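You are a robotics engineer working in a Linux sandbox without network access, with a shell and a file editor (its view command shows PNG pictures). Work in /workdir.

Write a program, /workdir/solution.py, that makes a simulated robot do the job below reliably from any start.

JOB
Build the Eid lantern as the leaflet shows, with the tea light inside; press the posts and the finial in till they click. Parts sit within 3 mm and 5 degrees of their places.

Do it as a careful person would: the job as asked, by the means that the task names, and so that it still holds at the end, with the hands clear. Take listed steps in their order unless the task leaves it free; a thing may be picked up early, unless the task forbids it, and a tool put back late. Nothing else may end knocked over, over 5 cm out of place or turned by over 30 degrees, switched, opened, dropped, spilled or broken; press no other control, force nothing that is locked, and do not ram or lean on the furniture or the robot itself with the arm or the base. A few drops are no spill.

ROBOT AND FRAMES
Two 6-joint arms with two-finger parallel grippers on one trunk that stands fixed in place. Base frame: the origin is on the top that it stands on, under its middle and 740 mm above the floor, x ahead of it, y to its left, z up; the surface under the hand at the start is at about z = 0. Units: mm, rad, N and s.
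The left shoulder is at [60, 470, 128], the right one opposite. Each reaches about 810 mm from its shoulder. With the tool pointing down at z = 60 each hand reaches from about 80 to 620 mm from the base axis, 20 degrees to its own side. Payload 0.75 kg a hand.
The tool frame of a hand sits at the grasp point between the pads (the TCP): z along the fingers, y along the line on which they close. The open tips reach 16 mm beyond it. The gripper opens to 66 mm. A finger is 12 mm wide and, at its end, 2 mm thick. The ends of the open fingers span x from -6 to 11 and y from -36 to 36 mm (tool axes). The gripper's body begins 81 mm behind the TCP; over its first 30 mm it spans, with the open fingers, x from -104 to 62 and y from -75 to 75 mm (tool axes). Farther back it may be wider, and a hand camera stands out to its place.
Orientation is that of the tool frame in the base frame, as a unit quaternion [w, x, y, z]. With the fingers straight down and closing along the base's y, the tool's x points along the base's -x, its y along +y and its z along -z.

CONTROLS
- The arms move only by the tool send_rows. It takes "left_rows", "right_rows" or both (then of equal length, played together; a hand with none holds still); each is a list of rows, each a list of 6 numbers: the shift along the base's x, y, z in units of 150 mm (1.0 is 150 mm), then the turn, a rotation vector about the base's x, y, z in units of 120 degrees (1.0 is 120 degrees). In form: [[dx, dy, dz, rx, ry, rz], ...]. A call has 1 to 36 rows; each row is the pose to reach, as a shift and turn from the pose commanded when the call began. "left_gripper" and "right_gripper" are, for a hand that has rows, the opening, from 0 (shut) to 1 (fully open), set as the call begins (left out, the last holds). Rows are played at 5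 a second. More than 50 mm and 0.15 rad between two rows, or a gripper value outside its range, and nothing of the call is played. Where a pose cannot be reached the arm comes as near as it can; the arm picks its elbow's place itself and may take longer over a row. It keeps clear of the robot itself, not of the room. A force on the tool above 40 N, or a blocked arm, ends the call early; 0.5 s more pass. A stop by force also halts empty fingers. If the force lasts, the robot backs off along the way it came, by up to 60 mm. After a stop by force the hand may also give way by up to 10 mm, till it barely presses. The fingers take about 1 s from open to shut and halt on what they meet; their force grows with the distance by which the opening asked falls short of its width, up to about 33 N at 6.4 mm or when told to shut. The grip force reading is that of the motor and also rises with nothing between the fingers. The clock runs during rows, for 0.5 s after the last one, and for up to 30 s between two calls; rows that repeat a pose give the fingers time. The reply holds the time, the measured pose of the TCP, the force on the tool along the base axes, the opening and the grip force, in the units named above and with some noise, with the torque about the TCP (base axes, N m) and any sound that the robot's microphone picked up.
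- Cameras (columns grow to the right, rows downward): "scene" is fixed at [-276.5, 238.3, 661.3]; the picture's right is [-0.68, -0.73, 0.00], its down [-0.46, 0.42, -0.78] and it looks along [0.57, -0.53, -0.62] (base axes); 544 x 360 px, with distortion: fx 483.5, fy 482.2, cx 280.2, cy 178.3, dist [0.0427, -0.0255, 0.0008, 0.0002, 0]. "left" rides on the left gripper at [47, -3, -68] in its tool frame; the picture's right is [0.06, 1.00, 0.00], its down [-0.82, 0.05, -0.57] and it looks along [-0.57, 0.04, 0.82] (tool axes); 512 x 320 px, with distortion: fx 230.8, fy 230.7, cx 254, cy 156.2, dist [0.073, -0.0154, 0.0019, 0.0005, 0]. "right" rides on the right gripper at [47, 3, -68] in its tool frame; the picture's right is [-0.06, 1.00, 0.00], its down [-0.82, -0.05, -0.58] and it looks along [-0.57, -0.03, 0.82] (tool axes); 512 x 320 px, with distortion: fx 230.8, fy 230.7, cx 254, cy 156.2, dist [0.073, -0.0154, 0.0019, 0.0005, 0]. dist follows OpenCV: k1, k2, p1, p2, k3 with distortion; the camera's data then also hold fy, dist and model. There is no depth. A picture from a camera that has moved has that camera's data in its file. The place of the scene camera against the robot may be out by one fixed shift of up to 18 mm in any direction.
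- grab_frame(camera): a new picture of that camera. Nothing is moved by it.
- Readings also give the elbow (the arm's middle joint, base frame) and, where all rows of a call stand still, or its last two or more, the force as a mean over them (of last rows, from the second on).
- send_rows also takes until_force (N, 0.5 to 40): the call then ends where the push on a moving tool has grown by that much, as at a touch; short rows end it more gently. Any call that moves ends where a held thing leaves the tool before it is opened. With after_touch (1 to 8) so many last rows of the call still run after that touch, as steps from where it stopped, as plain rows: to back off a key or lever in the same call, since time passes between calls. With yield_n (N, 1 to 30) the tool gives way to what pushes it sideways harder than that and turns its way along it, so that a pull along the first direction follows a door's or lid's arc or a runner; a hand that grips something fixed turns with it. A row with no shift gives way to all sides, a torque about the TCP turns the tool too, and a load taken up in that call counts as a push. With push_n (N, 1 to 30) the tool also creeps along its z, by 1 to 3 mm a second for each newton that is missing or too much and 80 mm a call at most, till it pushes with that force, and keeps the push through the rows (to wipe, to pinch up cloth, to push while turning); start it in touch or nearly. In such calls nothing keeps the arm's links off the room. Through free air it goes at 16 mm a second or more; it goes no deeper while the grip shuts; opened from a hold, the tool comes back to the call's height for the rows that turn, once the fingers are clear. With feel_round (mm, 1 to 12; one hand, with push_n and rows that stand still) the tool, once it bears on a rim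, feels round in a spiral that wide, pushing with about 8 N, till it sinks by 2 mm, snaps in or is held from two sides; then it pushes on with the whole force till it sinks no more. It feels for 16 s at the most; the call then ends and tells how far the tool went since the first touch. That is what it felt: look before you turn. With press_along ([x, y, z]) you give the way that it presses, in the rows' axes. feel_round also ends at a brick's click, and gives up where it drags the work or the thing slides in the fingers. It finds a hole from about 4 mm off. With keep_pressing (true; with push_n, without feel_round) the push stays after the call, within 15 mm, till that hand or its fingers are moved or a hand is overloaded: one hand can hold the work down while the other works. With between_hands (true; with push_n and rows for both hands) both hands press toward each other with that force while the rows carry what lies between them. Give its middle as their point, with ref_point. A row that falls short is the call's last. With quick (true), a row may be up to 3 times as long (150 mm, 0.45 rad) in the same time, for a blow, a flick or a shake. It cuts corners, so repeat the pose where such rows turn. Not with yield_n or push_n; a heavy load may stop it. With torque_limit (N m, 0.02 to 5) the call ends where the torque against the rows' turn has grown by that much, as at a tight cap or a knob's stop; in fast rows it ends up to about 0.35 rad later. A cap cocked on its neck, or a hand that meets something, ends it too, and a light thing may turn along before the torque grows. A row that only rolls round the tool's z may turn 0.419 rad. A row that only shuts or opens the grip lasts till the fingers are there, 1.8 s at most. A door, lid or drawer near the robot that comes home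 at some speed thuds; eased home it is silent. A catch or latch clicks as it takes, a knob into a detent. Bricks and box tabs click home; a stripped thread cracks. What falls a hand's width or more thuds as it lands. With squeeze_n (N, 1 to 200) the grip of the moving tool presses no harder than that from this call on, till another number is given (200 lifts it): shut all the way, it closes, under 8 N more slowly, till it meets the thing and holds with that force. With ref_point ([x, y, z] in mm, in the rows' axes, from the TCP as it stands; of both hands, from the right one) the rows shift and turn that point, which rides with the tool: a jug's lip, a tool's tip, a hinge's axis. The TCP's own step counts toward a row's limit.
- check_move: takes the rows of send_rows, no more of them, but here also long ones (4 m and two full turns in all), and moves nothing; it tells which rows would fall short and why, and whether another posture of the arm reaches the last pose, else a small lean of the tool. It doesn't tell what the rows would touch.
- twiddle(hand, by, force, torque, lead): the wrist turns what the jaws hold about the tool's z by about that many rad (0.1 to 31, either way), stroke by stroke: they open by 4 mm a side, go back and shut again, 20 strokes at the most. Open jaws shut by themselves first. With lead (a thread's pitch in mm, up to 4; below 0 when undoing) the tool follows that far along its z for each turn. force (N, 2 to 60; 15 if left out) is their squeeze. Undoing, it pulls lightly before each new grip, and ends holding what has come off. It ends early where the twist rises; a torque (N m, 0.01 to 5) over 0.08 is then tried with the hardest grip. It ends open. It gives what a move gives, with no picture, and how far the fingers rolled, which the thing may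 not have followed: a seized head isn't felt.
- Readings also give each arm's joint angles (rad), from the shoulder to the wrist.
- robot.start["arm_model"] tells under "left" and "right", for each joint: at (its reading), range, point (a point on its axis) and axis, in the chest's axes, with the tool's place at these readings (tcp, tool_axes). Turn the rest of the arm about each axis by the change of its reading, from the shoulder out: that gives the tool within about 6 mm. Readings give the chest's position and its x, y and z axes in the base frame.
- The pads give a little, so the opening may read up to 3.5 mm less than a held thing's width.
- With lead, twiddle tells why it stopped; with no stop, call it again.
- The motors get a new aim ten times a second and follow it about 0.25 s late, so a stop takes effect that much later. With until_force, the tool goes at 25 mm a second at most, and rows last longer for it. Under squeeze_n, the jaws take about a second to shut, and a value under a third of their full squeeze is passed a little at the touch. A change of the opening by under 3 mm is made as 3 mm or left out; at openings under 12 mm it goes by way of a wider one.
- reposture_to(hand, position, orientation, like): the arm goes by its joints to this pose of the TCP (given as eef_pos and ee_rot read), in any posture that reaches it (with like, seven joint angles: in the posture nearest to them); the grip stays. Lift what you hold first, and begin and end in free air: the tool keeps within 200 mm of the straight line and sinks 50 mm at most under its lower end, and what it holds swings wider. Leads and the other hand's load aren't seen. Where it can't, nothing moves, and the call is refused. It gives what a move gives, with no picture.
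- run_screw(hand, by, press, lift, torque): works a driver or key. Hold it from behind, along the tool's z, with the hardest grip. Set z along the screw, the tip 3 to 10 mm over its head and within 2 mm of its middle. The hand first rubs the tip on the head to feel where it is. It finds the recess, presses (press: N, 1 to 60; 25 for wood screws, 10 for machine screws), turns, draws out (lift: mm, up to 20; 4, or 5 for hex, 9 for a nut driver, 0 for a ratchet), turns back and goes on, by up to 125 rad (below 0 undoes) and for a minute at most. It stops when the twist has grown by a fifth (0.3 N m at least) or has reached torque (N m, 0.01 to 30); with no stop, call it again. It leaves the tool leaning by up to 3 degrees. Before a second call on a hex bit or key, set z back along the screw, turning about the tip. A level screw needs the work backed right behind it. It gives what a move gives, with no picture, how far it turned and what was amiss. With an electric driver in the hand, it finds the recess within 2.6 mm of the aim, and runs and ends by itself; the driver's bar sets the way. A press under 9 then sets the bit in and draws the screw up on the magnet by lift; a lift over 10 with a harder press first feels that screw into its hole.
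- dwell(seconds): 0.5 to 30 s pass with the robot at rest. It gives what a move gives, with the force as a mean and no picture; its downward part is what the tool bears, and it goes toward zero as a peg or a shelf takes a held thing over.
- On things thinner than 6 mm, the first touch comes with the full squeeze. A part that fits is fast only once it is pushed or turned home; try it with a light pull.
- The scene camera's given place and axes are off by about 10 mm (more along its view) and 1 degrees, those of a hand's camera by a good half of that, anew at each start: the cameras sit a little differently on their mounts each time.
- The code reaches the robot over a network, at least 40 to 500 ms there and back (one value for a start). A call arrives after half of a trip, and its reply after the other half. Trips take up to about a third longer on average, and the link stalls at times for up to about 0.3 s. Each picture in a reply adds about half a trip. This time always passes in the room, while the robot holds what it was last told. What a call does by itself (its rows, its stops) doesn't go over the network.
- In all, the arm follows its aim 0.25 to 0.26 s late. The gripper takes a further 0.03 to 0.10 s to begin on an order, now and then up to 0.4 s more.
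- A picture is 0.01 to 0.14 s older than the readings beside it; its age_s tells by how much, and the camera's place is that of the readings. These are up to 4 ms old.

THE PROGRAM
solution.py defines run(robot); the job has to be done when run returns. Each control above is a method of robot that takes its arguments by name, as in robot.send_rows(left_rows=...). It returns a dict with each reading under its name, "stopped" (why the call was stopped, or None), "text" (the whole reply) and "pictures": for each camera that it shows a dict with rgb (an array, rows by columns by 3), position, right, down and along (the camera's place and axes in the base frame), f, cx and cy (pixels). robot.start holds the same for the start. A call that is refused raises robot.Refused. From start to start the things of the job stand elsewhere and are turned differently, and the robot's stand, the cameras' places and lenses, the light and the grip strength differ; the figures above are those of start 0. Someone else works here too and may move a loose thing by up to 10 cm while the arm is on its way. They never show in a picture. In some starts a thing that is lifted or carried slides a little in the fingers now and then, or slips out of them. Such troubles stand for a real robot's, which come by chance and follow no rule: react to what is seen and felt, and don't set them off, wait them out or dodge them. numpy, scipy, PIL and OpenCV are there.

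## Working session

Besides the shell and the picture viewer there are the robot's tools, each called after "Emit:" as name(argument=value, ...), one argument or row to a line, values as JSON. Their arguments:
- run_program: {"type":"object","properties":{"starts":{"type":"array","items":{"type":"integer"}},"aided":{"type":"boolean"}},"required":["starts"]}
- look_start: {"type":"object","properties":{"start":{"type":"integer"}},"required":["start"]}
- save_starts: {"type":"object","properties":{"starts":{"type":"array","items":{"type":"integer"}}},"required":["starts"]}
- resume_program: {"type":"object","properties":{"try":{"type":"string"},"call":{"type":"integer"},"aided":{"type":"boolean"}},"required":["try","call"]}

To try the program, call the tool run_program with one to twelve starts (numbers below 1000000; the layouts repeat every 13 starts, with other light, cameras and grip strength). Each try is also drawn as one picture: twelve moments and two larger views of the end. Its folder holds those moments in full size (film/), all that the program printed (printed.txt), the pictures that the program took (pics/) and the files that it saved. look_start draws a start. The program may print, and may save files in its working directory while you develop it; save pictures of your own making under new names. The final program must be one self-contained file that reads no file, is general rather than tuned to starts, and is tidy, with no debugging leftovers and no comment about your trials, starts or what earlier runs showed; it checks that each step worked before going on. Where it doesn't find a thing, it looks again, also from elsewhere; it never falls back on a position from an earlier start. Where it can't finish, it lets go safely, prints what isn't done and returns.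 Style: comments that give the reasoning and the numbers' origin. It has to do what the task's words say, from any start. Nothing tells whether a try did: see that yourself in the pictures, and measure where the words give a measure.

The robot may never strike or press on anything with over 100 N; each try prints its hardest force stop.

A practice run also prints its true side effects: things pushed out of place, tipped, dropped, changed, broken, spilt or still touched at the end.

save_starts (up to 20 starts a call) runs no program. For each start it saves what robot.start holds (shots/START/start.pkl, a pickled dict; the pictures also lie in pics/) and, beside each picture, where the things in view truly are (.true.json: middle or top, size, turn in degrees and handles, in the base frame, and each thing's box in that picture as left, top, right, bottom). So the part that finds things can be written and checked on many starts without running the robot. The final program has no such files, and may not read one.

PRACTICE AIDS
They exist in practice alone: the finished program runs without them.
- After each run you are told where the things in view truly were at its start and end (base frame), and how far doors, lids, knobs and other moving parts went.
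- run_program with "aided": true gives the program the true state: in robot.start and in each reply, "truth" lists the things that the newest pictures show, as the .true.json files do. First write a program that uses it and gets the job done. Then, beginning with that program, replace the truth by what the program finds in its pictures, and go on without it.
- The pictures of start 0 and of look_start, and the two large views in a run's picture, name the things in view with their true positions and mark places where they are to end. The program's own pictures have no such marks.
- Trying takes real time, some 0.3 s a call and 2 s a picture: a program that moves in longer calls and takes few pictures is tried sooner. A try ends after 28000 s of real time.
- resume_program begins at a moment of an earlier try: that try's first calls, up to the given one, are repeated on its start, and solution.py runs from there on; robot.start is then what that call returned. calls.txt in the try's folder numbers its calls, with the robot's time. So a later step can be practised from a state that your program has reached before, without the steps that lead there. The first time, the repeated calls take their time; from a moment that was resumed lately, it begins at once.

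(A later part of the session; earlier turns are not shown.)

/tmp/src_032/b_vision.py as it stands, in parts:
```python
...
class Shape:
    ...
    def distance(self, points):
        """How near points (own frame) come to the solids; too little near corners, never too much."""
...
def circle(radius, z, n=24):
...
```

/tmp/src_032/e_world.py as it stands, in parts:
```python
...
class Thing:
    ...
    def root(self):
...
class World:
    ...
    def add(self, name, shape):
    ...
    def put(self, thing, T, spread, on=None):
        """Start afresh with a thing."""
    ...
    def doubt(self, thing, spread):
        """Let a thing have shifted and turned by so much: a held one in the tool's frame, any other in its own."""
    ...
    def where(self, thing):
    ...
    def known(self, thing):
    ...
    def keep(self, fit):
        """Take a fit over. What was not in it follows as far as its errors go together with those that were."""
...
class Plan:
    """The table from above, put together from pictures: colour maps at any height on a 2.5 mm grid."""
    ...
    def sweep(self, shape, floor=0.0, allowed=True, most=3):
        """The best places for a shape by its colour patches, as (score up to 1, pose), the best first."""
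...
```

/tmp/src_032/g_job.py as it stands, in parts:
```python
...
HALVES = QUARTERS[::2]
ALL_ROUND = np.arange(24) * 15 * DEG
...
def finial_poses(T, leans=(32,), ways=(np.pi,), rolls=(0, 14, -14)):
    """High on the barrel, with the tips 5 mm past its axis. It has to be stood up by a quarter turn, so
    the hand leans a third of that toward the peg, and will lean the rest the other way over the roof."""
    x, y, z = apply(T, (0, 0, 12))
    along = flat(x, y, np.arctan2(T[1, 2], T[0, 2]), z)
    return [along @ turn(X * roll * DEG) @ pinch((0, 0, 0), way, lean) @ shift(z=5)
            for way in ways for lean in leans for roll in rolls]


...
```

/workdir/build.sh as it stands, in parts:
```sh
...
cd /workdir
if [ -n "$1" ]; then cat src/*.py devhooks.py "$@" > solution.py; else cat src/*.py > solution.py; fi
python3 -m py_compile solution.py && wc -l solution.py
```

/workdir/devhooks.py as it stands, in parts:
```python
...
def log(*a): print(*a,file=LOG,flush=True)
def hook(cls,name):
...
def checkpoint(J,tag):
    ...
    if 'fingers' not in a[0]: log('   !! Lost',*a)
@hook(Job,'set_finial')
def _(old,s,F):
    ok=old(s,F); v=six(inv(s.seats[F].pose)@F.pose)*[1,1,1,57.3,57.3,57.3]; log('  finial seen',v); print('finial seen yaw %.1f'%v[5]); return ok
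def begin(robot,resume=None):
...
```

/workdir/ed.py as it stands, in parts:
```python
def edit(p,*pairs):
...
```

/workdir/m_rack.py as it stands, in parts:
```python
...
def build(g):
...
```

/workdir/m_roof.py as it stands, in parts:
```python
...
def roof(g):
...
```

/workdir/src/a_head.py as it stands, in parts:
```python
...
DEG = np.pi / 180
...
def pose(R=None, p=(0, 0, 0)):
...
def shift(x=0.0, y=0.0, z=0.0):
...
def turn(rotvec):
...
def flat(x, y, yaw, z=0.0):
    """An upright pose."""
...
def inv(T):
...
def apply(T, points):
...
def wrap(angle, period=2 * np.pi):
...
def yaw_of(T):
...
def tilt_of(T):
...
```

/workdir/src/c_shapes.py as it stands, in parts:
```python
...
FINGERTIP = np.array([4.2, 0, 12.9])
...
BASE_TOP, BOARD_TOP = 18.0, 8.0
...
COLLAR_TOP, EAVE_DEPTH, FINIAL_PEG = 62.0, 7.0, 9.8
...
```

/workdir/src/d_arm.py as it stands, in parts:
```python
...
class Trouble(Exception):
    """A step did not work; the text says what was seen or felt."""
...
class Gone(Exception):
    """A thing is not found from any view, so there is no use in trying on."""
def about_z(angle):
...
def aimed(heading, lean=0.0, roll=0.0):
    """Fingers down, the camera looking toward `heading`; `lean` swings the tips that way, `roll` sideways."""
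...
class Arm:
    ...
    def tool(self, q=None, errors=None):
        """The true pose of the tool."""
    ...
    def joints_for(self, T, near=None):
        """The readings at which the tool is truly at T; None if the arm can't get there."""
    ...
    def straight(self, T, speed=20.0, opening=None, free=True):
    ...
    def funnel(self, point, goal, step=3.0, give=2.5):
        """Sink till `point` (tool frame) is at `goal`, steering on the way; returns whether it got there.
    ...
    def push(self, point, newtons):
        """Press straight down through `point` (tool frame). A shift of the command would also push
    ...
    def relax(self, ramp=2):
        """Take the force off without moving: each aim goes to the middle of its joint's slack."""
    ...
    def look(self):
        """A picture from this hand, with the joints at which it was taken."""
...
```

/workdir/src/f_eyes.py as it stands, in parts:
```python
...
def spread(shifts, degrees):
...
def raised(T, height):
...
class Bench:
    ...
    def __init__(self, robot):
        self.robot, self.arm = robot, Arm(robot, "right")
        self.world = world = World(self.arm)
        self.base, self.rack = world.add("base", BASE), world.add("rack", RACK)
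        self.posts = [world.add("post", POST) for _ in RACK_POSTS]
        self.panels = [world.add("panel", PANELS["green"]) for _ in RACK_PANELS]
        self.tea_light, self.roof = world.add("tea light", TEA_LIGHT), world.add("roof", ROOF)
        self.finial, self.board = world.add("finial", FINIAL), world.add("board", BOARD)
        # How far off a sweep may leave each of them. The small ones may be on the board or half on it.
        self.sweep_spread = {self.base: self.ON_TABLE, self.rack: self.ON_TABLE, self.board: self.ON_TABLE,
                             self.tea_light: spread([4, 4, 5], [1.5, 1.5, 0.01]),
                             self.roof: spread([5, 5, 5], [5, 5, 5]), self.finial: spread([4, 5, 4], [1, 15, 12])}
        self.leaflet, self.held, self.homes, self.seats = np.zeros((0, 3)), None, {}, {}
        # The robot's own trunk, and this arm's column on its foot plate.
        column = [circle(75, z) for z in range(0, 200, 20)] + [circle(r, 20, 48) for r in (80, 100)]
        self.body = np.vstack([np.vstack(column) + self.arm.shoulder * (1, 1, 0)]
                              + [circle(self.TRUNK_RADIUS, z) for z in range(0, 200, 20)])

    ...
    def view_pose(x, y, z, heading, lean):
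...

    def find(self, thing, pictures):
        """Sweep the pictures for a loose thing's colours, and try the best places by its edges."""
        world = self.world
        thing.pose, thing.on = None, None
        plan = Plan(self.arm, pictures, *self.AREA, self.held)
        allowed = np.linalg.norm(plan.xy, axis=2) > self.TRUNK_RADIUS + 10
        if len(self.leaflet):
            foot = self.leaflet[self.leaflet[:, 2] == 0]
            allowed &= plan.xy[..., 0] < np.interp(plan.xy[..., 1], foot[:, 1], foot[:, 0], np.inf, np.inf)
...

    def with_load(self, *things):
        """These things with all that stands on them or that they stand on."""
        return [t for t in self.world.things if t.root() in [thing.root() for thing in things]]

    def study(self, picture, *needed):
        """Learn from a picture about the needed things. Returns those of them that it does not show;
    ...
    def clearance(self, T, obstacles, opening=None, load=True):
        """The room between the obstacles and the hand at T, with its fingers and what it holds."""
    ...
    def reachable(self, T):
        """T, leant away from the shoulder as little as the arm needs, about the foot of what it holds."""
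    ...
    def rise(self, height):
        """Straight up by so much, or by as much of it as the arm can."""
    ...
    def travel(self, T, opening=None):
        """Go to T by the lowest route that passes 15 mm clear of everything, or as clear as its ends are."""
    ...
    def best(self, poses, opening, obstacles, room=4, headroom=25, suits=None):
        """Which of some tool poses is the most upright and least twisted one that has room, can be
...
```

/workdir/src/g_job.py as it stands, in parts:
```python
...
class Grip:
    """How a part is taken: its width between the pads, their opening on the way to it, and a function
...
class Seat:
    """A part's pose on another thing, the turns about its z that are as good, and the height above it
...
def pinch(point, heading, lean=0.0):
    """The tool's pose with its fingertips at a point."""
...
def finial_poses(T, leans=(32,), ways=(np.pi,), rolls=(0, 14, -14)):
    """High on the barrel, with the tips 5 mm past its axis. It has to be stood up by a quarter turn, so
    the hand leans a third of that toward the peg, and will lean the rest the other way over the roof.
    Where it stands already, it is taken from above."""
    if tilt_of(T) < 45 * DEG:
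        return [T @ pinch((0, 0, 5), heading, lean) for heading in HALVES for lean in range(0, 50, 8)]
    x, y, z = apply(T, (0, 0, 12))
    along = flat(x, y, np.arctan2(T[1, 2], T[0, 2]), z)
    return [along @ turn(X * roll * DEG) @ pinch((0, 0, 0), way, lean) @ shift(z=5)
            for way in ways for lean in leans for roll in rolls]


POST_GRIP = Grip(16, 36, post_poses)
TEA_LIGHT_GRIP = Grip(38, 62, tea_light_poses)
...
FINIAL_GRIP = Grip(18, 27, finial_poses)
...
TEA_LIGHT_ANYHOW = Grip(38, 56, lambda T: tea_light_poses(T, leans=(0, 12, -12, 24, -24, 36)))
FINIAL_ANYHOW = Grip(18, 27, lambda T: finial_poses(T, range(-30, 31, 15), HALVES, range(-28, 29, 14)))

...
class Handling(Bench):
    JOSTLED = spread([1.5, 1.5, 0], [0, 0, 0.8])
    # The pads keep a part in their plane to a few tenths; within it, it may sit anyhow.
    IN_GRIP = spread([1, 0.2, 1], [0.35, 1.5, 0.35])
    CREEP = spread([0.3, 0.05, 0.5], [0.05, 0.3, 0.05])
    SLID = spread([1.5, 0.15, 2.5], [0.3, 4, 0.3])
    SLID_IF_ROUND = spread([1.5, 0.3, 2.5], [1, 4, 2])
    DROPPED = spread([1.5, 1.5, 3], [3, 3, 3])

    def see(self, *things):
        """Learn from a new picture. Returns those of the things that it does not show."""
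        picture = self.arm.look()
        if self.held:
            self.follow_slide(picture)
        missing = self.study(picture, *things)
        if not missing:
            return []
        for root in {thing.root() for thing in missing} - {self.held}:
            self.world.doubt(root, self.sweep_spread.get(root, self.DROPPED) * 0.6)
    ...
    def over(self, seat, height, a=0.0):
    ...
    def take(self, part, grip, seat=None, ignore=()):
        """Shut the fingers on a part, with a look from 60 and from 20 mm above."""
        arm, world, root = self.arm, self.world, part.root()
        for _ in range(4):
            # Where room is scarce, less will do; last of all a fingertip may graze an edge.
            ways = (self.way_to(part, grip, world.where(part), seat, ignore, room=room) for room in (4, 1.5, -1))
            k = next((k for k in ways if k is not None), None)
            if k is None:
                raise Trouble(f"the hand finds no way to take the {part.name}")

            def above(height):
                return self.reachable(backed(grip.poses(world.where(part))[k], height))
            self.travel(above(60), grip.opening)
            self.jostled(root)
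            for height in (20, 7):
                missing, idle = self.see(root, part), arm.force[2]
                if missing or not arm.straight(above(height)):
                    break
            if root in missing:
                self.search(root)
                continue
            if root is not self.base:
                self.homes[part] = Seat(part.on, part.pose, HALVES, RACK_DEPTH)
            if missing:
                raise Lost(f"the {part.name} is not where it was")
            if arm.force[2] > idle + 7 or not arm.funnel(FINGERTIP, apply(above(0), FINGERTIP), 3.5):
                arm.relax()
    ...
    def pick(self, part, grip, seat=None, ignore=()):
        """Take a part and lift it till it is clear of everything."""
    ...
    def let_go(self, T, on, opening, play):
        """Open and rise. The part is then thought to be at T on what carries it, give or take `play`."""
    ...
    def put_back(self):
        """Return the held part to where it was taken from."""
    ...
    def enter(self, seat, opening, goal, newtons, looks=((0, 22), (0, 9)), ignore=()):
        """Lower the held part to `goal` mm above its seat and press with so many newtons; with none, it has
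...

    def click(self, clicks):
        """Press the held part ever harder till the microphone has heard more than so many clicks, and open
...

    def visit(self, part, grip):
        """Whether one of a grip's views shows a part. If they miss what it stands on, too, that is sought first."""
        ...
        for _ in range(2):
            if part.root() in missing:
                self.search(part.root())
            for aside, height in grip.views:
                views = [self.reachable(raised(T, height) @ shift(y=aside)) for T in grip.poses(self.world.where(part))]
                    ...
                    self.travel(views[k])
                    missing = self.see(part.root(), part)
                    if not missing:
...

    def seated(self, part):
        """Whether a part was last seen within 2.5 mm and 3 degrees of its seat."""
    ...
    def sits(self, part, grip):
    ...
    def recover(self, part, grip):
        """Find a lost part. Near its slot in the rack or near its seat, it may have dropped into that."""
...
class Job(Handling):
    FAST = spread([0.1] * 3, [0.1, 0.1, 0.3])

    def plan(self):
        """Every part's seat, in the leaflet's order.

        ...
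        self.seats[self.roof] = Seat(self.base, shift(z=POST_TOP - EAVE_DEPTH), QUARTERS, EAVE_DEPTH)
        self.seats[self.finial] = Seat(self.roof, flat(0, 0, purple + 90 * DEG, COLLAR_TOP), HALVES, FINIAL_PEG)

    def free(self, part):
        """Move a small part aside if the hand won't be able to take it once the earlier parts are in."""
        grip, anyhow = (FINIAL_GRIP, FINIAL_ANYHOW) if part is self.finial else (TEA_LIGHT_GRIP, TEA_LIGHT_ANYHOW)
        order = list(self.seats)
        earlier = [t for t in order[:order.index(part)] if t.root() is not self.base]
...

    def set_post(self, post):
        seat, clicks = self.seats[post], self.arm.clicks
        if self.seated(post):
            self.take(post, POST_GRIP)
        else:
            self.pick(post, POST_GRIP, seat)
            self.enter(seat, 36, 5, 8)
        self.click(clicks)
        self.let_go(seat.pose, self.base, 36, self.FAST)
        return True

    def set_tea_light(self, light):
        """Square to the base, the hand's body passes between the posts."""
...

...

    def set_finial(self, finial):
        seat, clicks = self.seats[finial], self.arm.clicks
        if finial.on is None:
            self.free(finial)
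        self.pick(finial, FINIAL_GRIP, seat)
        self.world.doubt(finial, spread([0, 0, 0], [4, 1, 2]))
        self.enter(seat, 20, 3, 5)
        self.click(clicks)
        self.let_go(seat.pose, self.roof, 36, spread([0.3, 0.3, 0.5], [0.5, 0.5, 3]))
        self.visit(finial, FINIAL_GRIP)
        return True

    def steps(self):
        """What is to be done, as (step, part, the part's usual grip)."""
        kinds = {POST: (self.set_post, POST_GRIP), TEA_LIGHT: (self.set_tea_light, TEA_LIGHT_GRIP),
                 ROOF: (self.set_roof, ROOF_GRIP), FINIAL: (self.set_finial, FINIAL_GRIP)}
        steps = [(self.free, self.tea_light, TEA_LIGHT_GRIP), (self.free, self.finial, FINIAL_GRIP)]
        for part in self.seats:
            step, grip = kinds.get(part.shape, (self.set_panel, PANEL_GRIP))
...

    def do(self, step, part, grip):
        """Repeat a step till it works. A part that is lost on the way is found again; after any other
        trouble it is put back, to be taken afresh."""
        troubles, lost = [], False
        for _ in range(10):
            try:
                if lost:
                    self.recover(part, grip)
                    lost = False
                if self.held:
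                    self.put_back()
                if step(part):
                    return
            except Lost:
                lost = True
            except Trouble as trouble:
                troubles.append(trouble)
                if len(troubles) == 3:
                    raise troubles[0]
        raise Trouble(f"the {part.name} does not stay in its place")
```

```bash
cd /workdir && cat > /tmp/e5.py <<'EOF'
from ed import edit
s=open('/workdir/src/f_eyes.py').read()
def between(a,b): 
    i=s.index(a); return s[i:s.index(b,i)]
edit('src/f_eyes.py',
(between('    def find(self','    def with_load'),'''    def find(self, thing, pictures, on_top=False):
        """Sweep the pictures for a loose thing's colours, and try the best places by its edges.
        It is sought on the table and the board, or with `on_top` on the rack, the base and the like."""
        world, thing.pose, thing.on = self.world, None, None
        plan = Plan(self.arm, pictures, *self.AREA, self.held)
        allowed = np.linalg.norm(plan.xy, axis=2) > self.TRUNK_RADIUS + 10
        if len(self.leaflet):
            foot = self.leaflet[self.leaflet[:, 2] == 0]
            allowed &= plan.xy[..., 0] < np.interp(plan.xy[..., 1], foot[:, 1], foot[:, 0], np.inf, np.inf)
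        for other in (self.base, self.rack) + (() if thing is self.board else (self.roof, self.tea_light)):
            if other.on is None and world.known(other) and not on_top:
                own = (plan.xy - other.pose[:2, 3]) @ other.pose[:2, :2]
                allowed &= (np.abs(own) > other.shape.corners[:, :2].max(0) + 3).any(2)
        floor = BASE_TOP if on_top else 0 if self.sweep_spread[thing] is self.ON_TABLE else BOARD_TOP / 2
        # Under its roof, the base is found by way of that.
        mark, on_thing = (self.roof, self.roof.pose) if self.roof.on is thing else (thing, np.eye(4))
        for score, T in plan.sweep(mark.shape, floor + on_thing[2, 3], allowed):
            if score < 0.1:
                break
            T = T @ inv(on_thing)
            if thing is self.base:
                # Of the square's four turns, the one nearest to the last keeps what is built on it in place.
                T = T @ turn(Z * 90 * DEG * np.round(wrap(self.base_yaw - yaw_of(T)) / (90 * DEG)))
            world.put(thing, T, self.sweep_spread[thing])
            fits = [world.fit(picture, self.with_load(thing), 10) for picture in pictures]
            fits = sorted((f for f in fits if f.shows(mark)), key=lambda f: -f.shares[mark] * f.counts[mark])
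            if fits:
                world.keep(fits[0])
                for fit in fits[1:3]:
                    self.study(fit.picture, thing)
                return True
        thing.pose = None
        return False

    def search(self, thing):
        """Look for a loose thing from high up: first over and round where it was, then from all the other views."""
        if thing not in self.sweep_spread:
            raise Gone(f"the {thing.name} has fallen, and the hand can take it only standing")
        views = self.VIEWS + self.MORE_VIEWS
        if thing.pose is not None:
            x, y = self.world.where(thing)[:2, 3]
            heading = np.arctan2(y - self.arm.shoulder[1], x - self.arm.shoulder[0]) / DEG
            views = sorted(views, key=lambda v: np.hypot(v[0] + 30 - x, v[1] - y))
            views[2:2] = [(x + dx, y + dy, 250, heading, -10) for dx, dy, _ in circle(120, 0, 6)]
        if self.base.pose is not None:
            self.base_yaw = yaw_of(self.base.pose)
        self.rise(240 - self.arm.tool()[2, 3])
        thing.pose, thing.on = None, None
        pictures = []
        for view in views:
            try:
                self.travel(self.reachable(self.view_pose(*view)), None if self.held else 66)
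            except Trouble:
                continue
            pictures.append(self.arm.look())
            if self.find(thing, pictures[-2:]):
                return
        small = self.sweep_spread[thing] is not self.ON_TABLE
        if not (small and any(self.find(thing, [picture], True) for picture in pictures)):
            raise Gone(f"the {thing.name} is nowhere to be seen")

'''),
('''        self.leaflet, self.held, self.homes, self.seats = np.zeros((0, 3)), None, {}, {}
''','''        self.leaflet, self.base_yaw, self.held, self.homes, self.seats = np.zeros((0, 3)), 0.0, None, {}, {}
'''))
s=open('/workdir/src/g_job.py').read()
edit('src/g_job.py',
('''    the hand leans a third of that toward the peg, and will lean the rest the other way over the roof.
    Where it stands already, it is taken from above."""
    if tilt_of(T) < 45 * DEG:
        return [T @ pinch((0, 0, 5), heading, lean) for heading in HALVES for lean in range(0, 50, 8)]
''','''    the hand leans a third of that toward the peg, and will lean the rest the other way over the roof."""
'''),
('''POST_GRIP = Grip(''','''def crescent_poses(T, yaw):
    """For the standing finial: on the crescent's solid foot, with the pads in the plane that it is to take."""
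    return [pinch(apply(T, (0, 0, 20)), yaw + a, lean) for a in HALVES for lean in range(0, 45, 4)]


POST_GRIP = Grip('''),
('range(-30, 31, 15), HALVES','range(-39, 40, 13), HALVES'),
('''        arm, world, root = self.arm, self.world, part.root()
''','''        arm, world, root = self.arm, self.world, part.root()
        # The roof hides what it is on; any other part is looked for together with that.
        under = part if part is self.roof else part.on or part
'''),
('''                missing, idle = self.see(root, part), arm.force[2]''','''                missing, idle = self.see(under, part), arm.force[2]'''),
('''            if root in missing:
                self.search(root)
''','''            if under in missing:
                self.search(root)
'''),
(between('    def click(','    def visit('),'''    def click(self, seat):
        """Press the held part ever harder till the microphone hears it click, and let go. Returns whether it did.
        The force is taken off slowly, since a jerk can pop the part out again."""
        arm, part = self.arm, self.held
        place = inv(self.world.where(seat.on)) @ self.world.where(part)
        for newtons in range(12, 31, 4):
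            if arm.clicks <= self.earlier_clicks:
                arm.push(part.pose[:3, 3], newtons)
        arm.relax(10)
        arm.grip(36)
        clicked = arm.clicks > self.earlier_clicks
        self.let_go(seat.pose if clicked else place, seat.on, 36, self.FAST if clicked else self.DROPPED / 2)
        return clicked

    def shove(self, part):
        """Push a small part that the hand can't take toward more room, with the shut fingertips."""
        arm, T = self.arm, self.world.where(part)
        corners, obstacles = apply(T, part.shape.corners), self.obstacles([part])
        floor = corners[:, 2].min()
        middle = np.r_[(corners.min(0) + corners.max(0))[:2] / 2, floor + 5]
        standing = obstacles[obstacles[:, 2] > floor + 3]

        def room(p):
            """Tall things count as nearer, and so do the ends of the arm's reach and of the area."""
            away = np.linalg.norm(standing[:, :2] - p[:2], axis=1) - 0.6 * np.minimum(standing[:, 2] - floor, 120)
            return min(away.min(), 480 - np.linalg.norm((p - arm.shoulder)[:2]), *(p[:2] - self.AREA[0] - 40))
        shoves = []
        for way in (about_z(a)[:, 0] for a in ALL_ROUND):
            free = itertools.takewhile(lambda s: part.shape.distance(apply(inv(T), standing - way * s)) > -1.5,
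                                       range(10, 81, 10))
            shoves += [(room(middle + way * s), s, way) for s in list(free)[-1:] if s >= 30]
        tilts = [(0, 0)] + [(s * a, 0) for a in (20, 38) for s in (1, -1)] + [(0, s * a) for a in (20, 42) for s in (1, -1)]
        hands = [aimed(a, lean * DEG, roll * DEG) @ shift(*-FINGERTIP) for a in ALL_ROUND[::2] for lean, roll in tilts]
        for _, length, way in sorted(shoves, key=lambda shove: -shove[0]):
            behind = ((middle - corners) @ way).max() + 12
            starts = [shift(*middle - way * behind) @ hand for hand in hands]

            def suits(k):
                stops = [shift(*way * s) @ starts[k] for s in np.linspace(0, length + 12, 9)]
                return all(arm.joints_for(U) is not None and self.clearance(U, standing, 0) > 1 for U in stops)
            k = self.best(starts, 0, standing, 1, suits=suits)
            if k is not None:
                self.travel(raised(starts[k], 35), 0)
                self.see(part)
                start = shift(*apply(self.world.where(part) @ inv(T), middle) - middle) @ starts[k]
                arm.straight(raised(start, 7))
                arm.funnel(FINGERTIP, apply(start, FINGERTIP), 3.5)
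                arm.straight(shift(*way * (length + 12)) @ start, 10, free=False)
                self.rise(45)
                return self.search(part)

'''),
('''            if part.root() in missing:
                self.search(part.root())
''','''            if part.on in missing:
                self.search(part.root())
'''),
('''missing = self.see(part.root(), part)''','''missing = self.see(part.on, part)'''),
('''    FAST = spread([0.1] * 3, [0.1, 0.1, 0.3])

''',''),
('''    DROPPED = spread([1.5, 1.5, 3], [3, 3, 3])
''','''    DROPPED = spread([1.5, 1.5, 3], [3, 3, 3])
    FAST = spread([0.1] * 3, [0.1, 0.1, 0.3])
    earlier_clicks = 0
'''),
(between('    def set_post(','    def set_tea_light'),'''    def set_post(self, post):
        seat = self.seats[post]
        if self.seated(post):
            self.take(post, POST_GRIP)
        else:
            self.pick(post, POST_GRIP, seat)
            self.enter(seat, 36, 5, 8)
        return self.click(seat)

'''),
(between('    def set_finial(','    def steps('),'''    def set_finial(self, finial):
        """The grip that stands it up holds it from the side, where the wrist gives way under a press.
        So it is only stood in its hole. Then flat pads on the crescent turn it true, and press it from above."""
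        seat, world = self.seats[finial], self.world
        if finial.on is None:
            self.free(finial)
            roughly = Seat(seat.on, seat.pose, np.add.outer(HALVES, np.arange(-30, 31, 15) * DEG).ravel(), seat.rim)
            self.pick(finial, FINIAL_GRIP, roughly)
            world.doubt(finial, spread([0, 0, 0], [4, 1, 2]))
            a = self.enter(roughly, 20, 3, 3)
            self.let_go(seat.pose @ flat(0, 0, a, 1), seat.on, 36, spread([0.3, 0.3, 1], [1.5, 1.5, 4]))
        self.take(finial, self.crescent_grip)
        if not self.click(seat):
            return False
        world.doubt(finial, spread([0, 0, 0], [0, 0, 3]))
        return self.sits(finial, self.crescent_grip) and abs(wrap(yaw_of(inv(seat.pose) @ finial.pose), np.pi)) < 4 * DEG

'''),
('''flat(0, 0, purple + 90 * DEG, COLLAR_TOP), HALVES, FINIAL_PEG)
''','''flat(0, 0, purple + 90 * DEG, COLLAR_TOP), HALVES, FINIAL_PEG)

    @property
    def crescent_grip(self):
        return Grip(3, 28, lambda T: crescent_poses(T, yaw_of(self.over(self.seats[self.finial], 0))))
'''),
('''FINIAL: (self.set_finial, FINIAL_GRIP)}''','''FINIAL: (self.set_finial, self.crescent_grip)}'''),
(s[s.index('    def do('):],'''    def do(self, step, part, grip):
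        """Repeat a step till it works. A part that is lost on the way is found again. After any other trouble
        a held part is put back, to be taken afresh, and a small one that lies badly is pushed elsewhere."""
        self.earlier_clicks, troubles, last = self.arm.clicks, 0, None
        for _ in range(12):
            try:
                if isinstance(last, Lost):
                    self.recover(part, grip)
                elif self.held:
                    self.put_back()
                elif last and part in (self.tea_light, self.finial) and part.on is None:
                    self.shove(part)
                last = None
                if step(part):
                    return
            except Lost as loss:
                last = loss
            except Trouble as trouble:
                last, troubles = trouble, troubles + 1
                if troubles == 6:
                    raise
        raise Trouble(f"the {part.name} does not stay in its place")
'''))
edit('devhooks.py',('''@hook(Job,'set_finial')''','''@hook(Handling,'shove')
def _(old,s,part):
    log('   !! SHOVE',part.name,part.pose[:3,3]); old(s,part); log('   shoved to',part.pose[:3,3])
@hook(Job,'set_finial')'''),("log('  finial seen',v); print('finial seen yaw %.1f'%v[5])","v[5]=wrap(yaw_of(inv(s.seats[F].pose)@F.pose),np.pi)/DEG; log('  finial seen',v); print('finial seen yaw %.1f'%v[5],ok)"))
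EOF
python3 /tmp/e5.py; cat > x_res.py <<'EOF'
def run(robot):
    J=begin(robot,RESUME); J.robot.n=CALL
    try:
        for n,(step,part,grip) in list(enumerate(J.steps()))[FIRST:]:
            J.do(step,part,grip); checkpoint(J,'%02d'%n)
    except Exception as e:
        log(traceback.format_exc()); print('FAILED',repr(e))
EOF
cat > res.sh <<'EOF'
#!/bin/bash
# res.sh RUN_startS CP [experiment]: build for resuming after checkpoint CP; prints the call
c=$(grep "== checkpoint $2" runs/$1/log.txt | awk '{print $5}')
f=$(( 10#${2/survey/-1} + 1 )) 2>/dev/null || f=0
echo "RESUME='/workdir/runs/$1/cp_$2.pkl'; CALL=$c; FIRST=$f" > /tmp/x_cfg.py
./build.sh /tmp/x_cfg.py ${3:-x_res.py}; echo "try $1 call $c"
EOF
chmod +x res.sh; ./res.sh 033_start25 11
```

```text
1978 solution.py
try 033_start25 call 367
```

Emit:
resume_program(
  try="033_start25",
  call=367,
  aided=true,
)

```text
start 25: the program ran to its end; ended at 594 s after 57 calls; force stops 0; side effects: none; picture: runs/034_start25/film.png
truly, at the start (base frame, mm): lantern base middle [285.0, -191.0, 11.0], turned 174.0 degrees; green lantern panel middle [417.0, -26.0, 57.0], turned -101.0 degrees; purple lantern panel middle [384.0, -19.0, 57.0], turned -101.0 degrees; purple lantern panel middle [317.0, -6.0, 57.0], turned -101.0 degrees; green lantern panel middle [350.0, -12.0, 57.0], turned -101.0 degrees; battery tea light middle [93.0, -231.0, 18.0], turned -60.0 degrees; lantern roof middle [327.0, -416.0, 39.0], turned -116.0 degrees; lantern post middle [219.0, 42.0, 65.0], turned -101.0 degrees; lantern post middle [208.0, -13.0, 65.0], turned -101.0 degrees; lantern post middle [273.0, 32.0, 65.0], turned -101.0 degrees; lantern post middle [262.0, -23.0, 65.0], turned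 -101.0 degrees; crescent finial middle [392.0, -230.0, 9.0], turned 143.0 degrees; lantern parts rack middle [306.0, -4.0, 11.0], turned -101.0 degrees; lantern parts board middle [311.0, -390.0, 10.0], turned -88.0 degrees; green t-shirt middle [254.0, 258.0, 23.0], its own corners (two of the hem, then the upper outer ends) [[165.0, 238.0, 2.0], [235.0, 179.0, 15.0], [309.0, 170.0, 11.0], [219.0, 359.0, 1.0]], the middle of its top edge [361.0, 225.0, 14.0], 24% lying open; lantern leaflet middle [569.0, -170.0, 133.0], turned -90.0 degrees
truly, at the end (base frame, mm): lantern base middle [278.0, -200.0, 11.0], turned 177.0 degrees; green lantern panel middle [236.0, -197.0, 67.0], turned -93.0 degrees; purple lantern panel middle [280.0, -159.0, 67.0], turned 177.0 degrees; purple lantern panel middle [276.0, -242.0, 67.0], turned 177.0 degrees; green lantern panel middle [320.0, -202.0, 67.0], turned -93.0 degrees; lantern roof middle [278.0, -199.0, 142.0], turned -3.0 degrees; lantern post middle [318.0, -244.0, 62.0], turned -93.0 degrees; lantern post middle [234.0, -240.0, 62.0], turned -94.0 degrees; lantern post middle [322.0, -160.0, 62.0], turned -93.0 degrees; lantern post middle [238.0, -156.0, 62.0], turned -94.0 degrees; crescent finial middle [278.0, -199.0, 186.0], turned -93.0 degrees; green t-shirt middle [254.0, 258.0, 23.0], its own corners (two of the hem, then the upper outer ends) [[165.0, 238.0, 2.0], [235.0, 179.0, 15.0], [309.0, 170.0, 11.0], [219.0, 359.0, 1.0]], the middle of its top edge [361.0, 225.0, 14.0], 24% lying open; lantern parts rack middle [308.0, -3.0, 11.0], turned -101.0 degrees; lantern parts board middle [311.0, -390.0, 10.0], turned -88.0 degrees; lantern leaflet middle [569.0, -170.0, 133.0], turned -90.0 degrees
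finial seen yaw -0.9 True
```

```bash
cd /workdir && tail -36 runs/034_start25/log.txt | cut -c1-165; python3 sheet.py /tmp/s.png 3 0.5 $(ls runs/034_start25/fit_*.jpg | tail -3); ./res.sh 033_start22 11
```

```text
396  552.6 grip     held [  1.23  -1.8  180.87] [ 1.04 -0.03  1.65] F [-1.5 -1.2 -0.9] o36.3  
397  554.4 rise     tool [ 297.4 -206.   234.6] F [ 0.2 -1.1 -1.5] o36.3  
398  559.1 travel   tool [ 280.3 -199.5  268.9] F [2.7 2.2 1.7] o28.3  
399   look roof 0.98/328 finial 0.58/67 s3.0   -> tool [ 280.5 -199.4  269.7]
400  561.5 straight tool [ 276.6 -197.5  229.5] F [2.1 2.2 1.3] o28.3  
401   look roof 0.95/361 s1.2 MISSING ['finial']  -> tool [ 276.5 -197.3  229. ]
401   look roof 0.95/363 s0.4 MISSING ['finial']  -> tool [ 276.5 -197.3  229. ]
   !! Lost the finial is not where it was
402  565.0 rise     tool [ 275.5 -195.5  275.8] F [-1.8 -1.7 -1.9] o28.3  
403  566.1 travel   tool [ 282.5 -200.8  251.5] F [0.2 0.8 1.7] o28.3  
404   look roof 0.96/347 finial 0.60/80 s2.7   -> tool [ 282.6 -200.7  251.5]
405  567.9 travel   tool [ 279.5 -198.6  268.4] F [-2.  -1.4 -1.3] o28.3  
406   look roof 0.98/328 finial 0.58/67 s0.8   -> tool [ 280.  -198.6  268.6]
407  570.3 straight tool [ 278.3 -198.1  229. ] F [1.4 2.5 0.6] o28.3  
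408   look roof 0.95/357 finial 0.52/90 s1.5   -> tool [ 278.5 -198.2  228.8]
409  571.7 straight tool [ 280.  -200.3  215.1] F [-0.2  0.5  0.5] o28.3  
410  572.7 inch     tool [ 279.2 -199.   210.4] F [-0.2 -1.5 -0.5] o28.3  
411  573.7 inch     tool [ 279.4 -198.2  208.3] F [0.7 0.6 1.1] o28.3  
412  574.6 inch     tool [ 279.4 -198.8  207.2] F [-0.1  0.3  1.6] o28.3  
413  576.6 grip     tool [ 279.6 -199.   206.9] F [-0.1  0.4  2.6] o1.8  
414  578.0 push     held [  1.09   0.43 173.55] [0.07 0.25 7.48] F [ 0.5  1.9 14.3] o1.8  
415  579.4 push     held [  0.73   0.56 172.64] [0.15 0.33 7.5 ] F [ 1.   2.1 17.3] o1.8  heard: snap
416  582.1 relax    held [  0.95   0.45 173.06] [0.31 0.32 7.66] F [0.5 1.  0.1] o1.8  
417  584.1 grip     held [  0.98   0.62 173.13] [0.24 0.41 7.5 ] F [ 0.5  1.  -0.1] o35.9  
418  585.9 rise     tool [ 278.9 -198.8  251.2] F [-1.1 -2.5 -3. ] o35.9  
419  587.0 travel   tool [ 279.9 -198.9  252.7] F [-0.7 -2.4 -1.3] o35.9  
420   look roof 0.97/348 s0.6 MISSING ['finial']  -> tool [ 280.2 -199.1  252.9]
420   look roof 0.97/347 s0.3 MISSING ['finial']  -> tool [ 280.2 -199.1  252.9]
421  590.8 travel   tool [ 278.9 -198.9  293.3] F [-1.4 -1.5 -1.3] o35.9  
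422   look roof 0.98/283 s1.6 MISSING ['finial']  -> tool [ 279.2 -198.7  293.5]
422   look roof 0.98/283 s0.5 MISSING ['finial']  -> tool [ 279.2 -198.8  293.6]
423  593.8 travel   tool [ 280.  -201.2  254. ] F [2.  2.2 1. ] o35.9  
424   look roof 0.97/346 finial 0.59/71 s0.5   -> tool [ 280.2 -201.   253.8]
  seated finial [-0.02  0.01  0.01  0.   -0.   -0.9 ]
  finial seen [-0.02  0.01  0.01  0.   -0.   -0.9 ]
== checkpoint 12 call 424 t 593.8
1978 solution.py
try 033_start22 call 325
```

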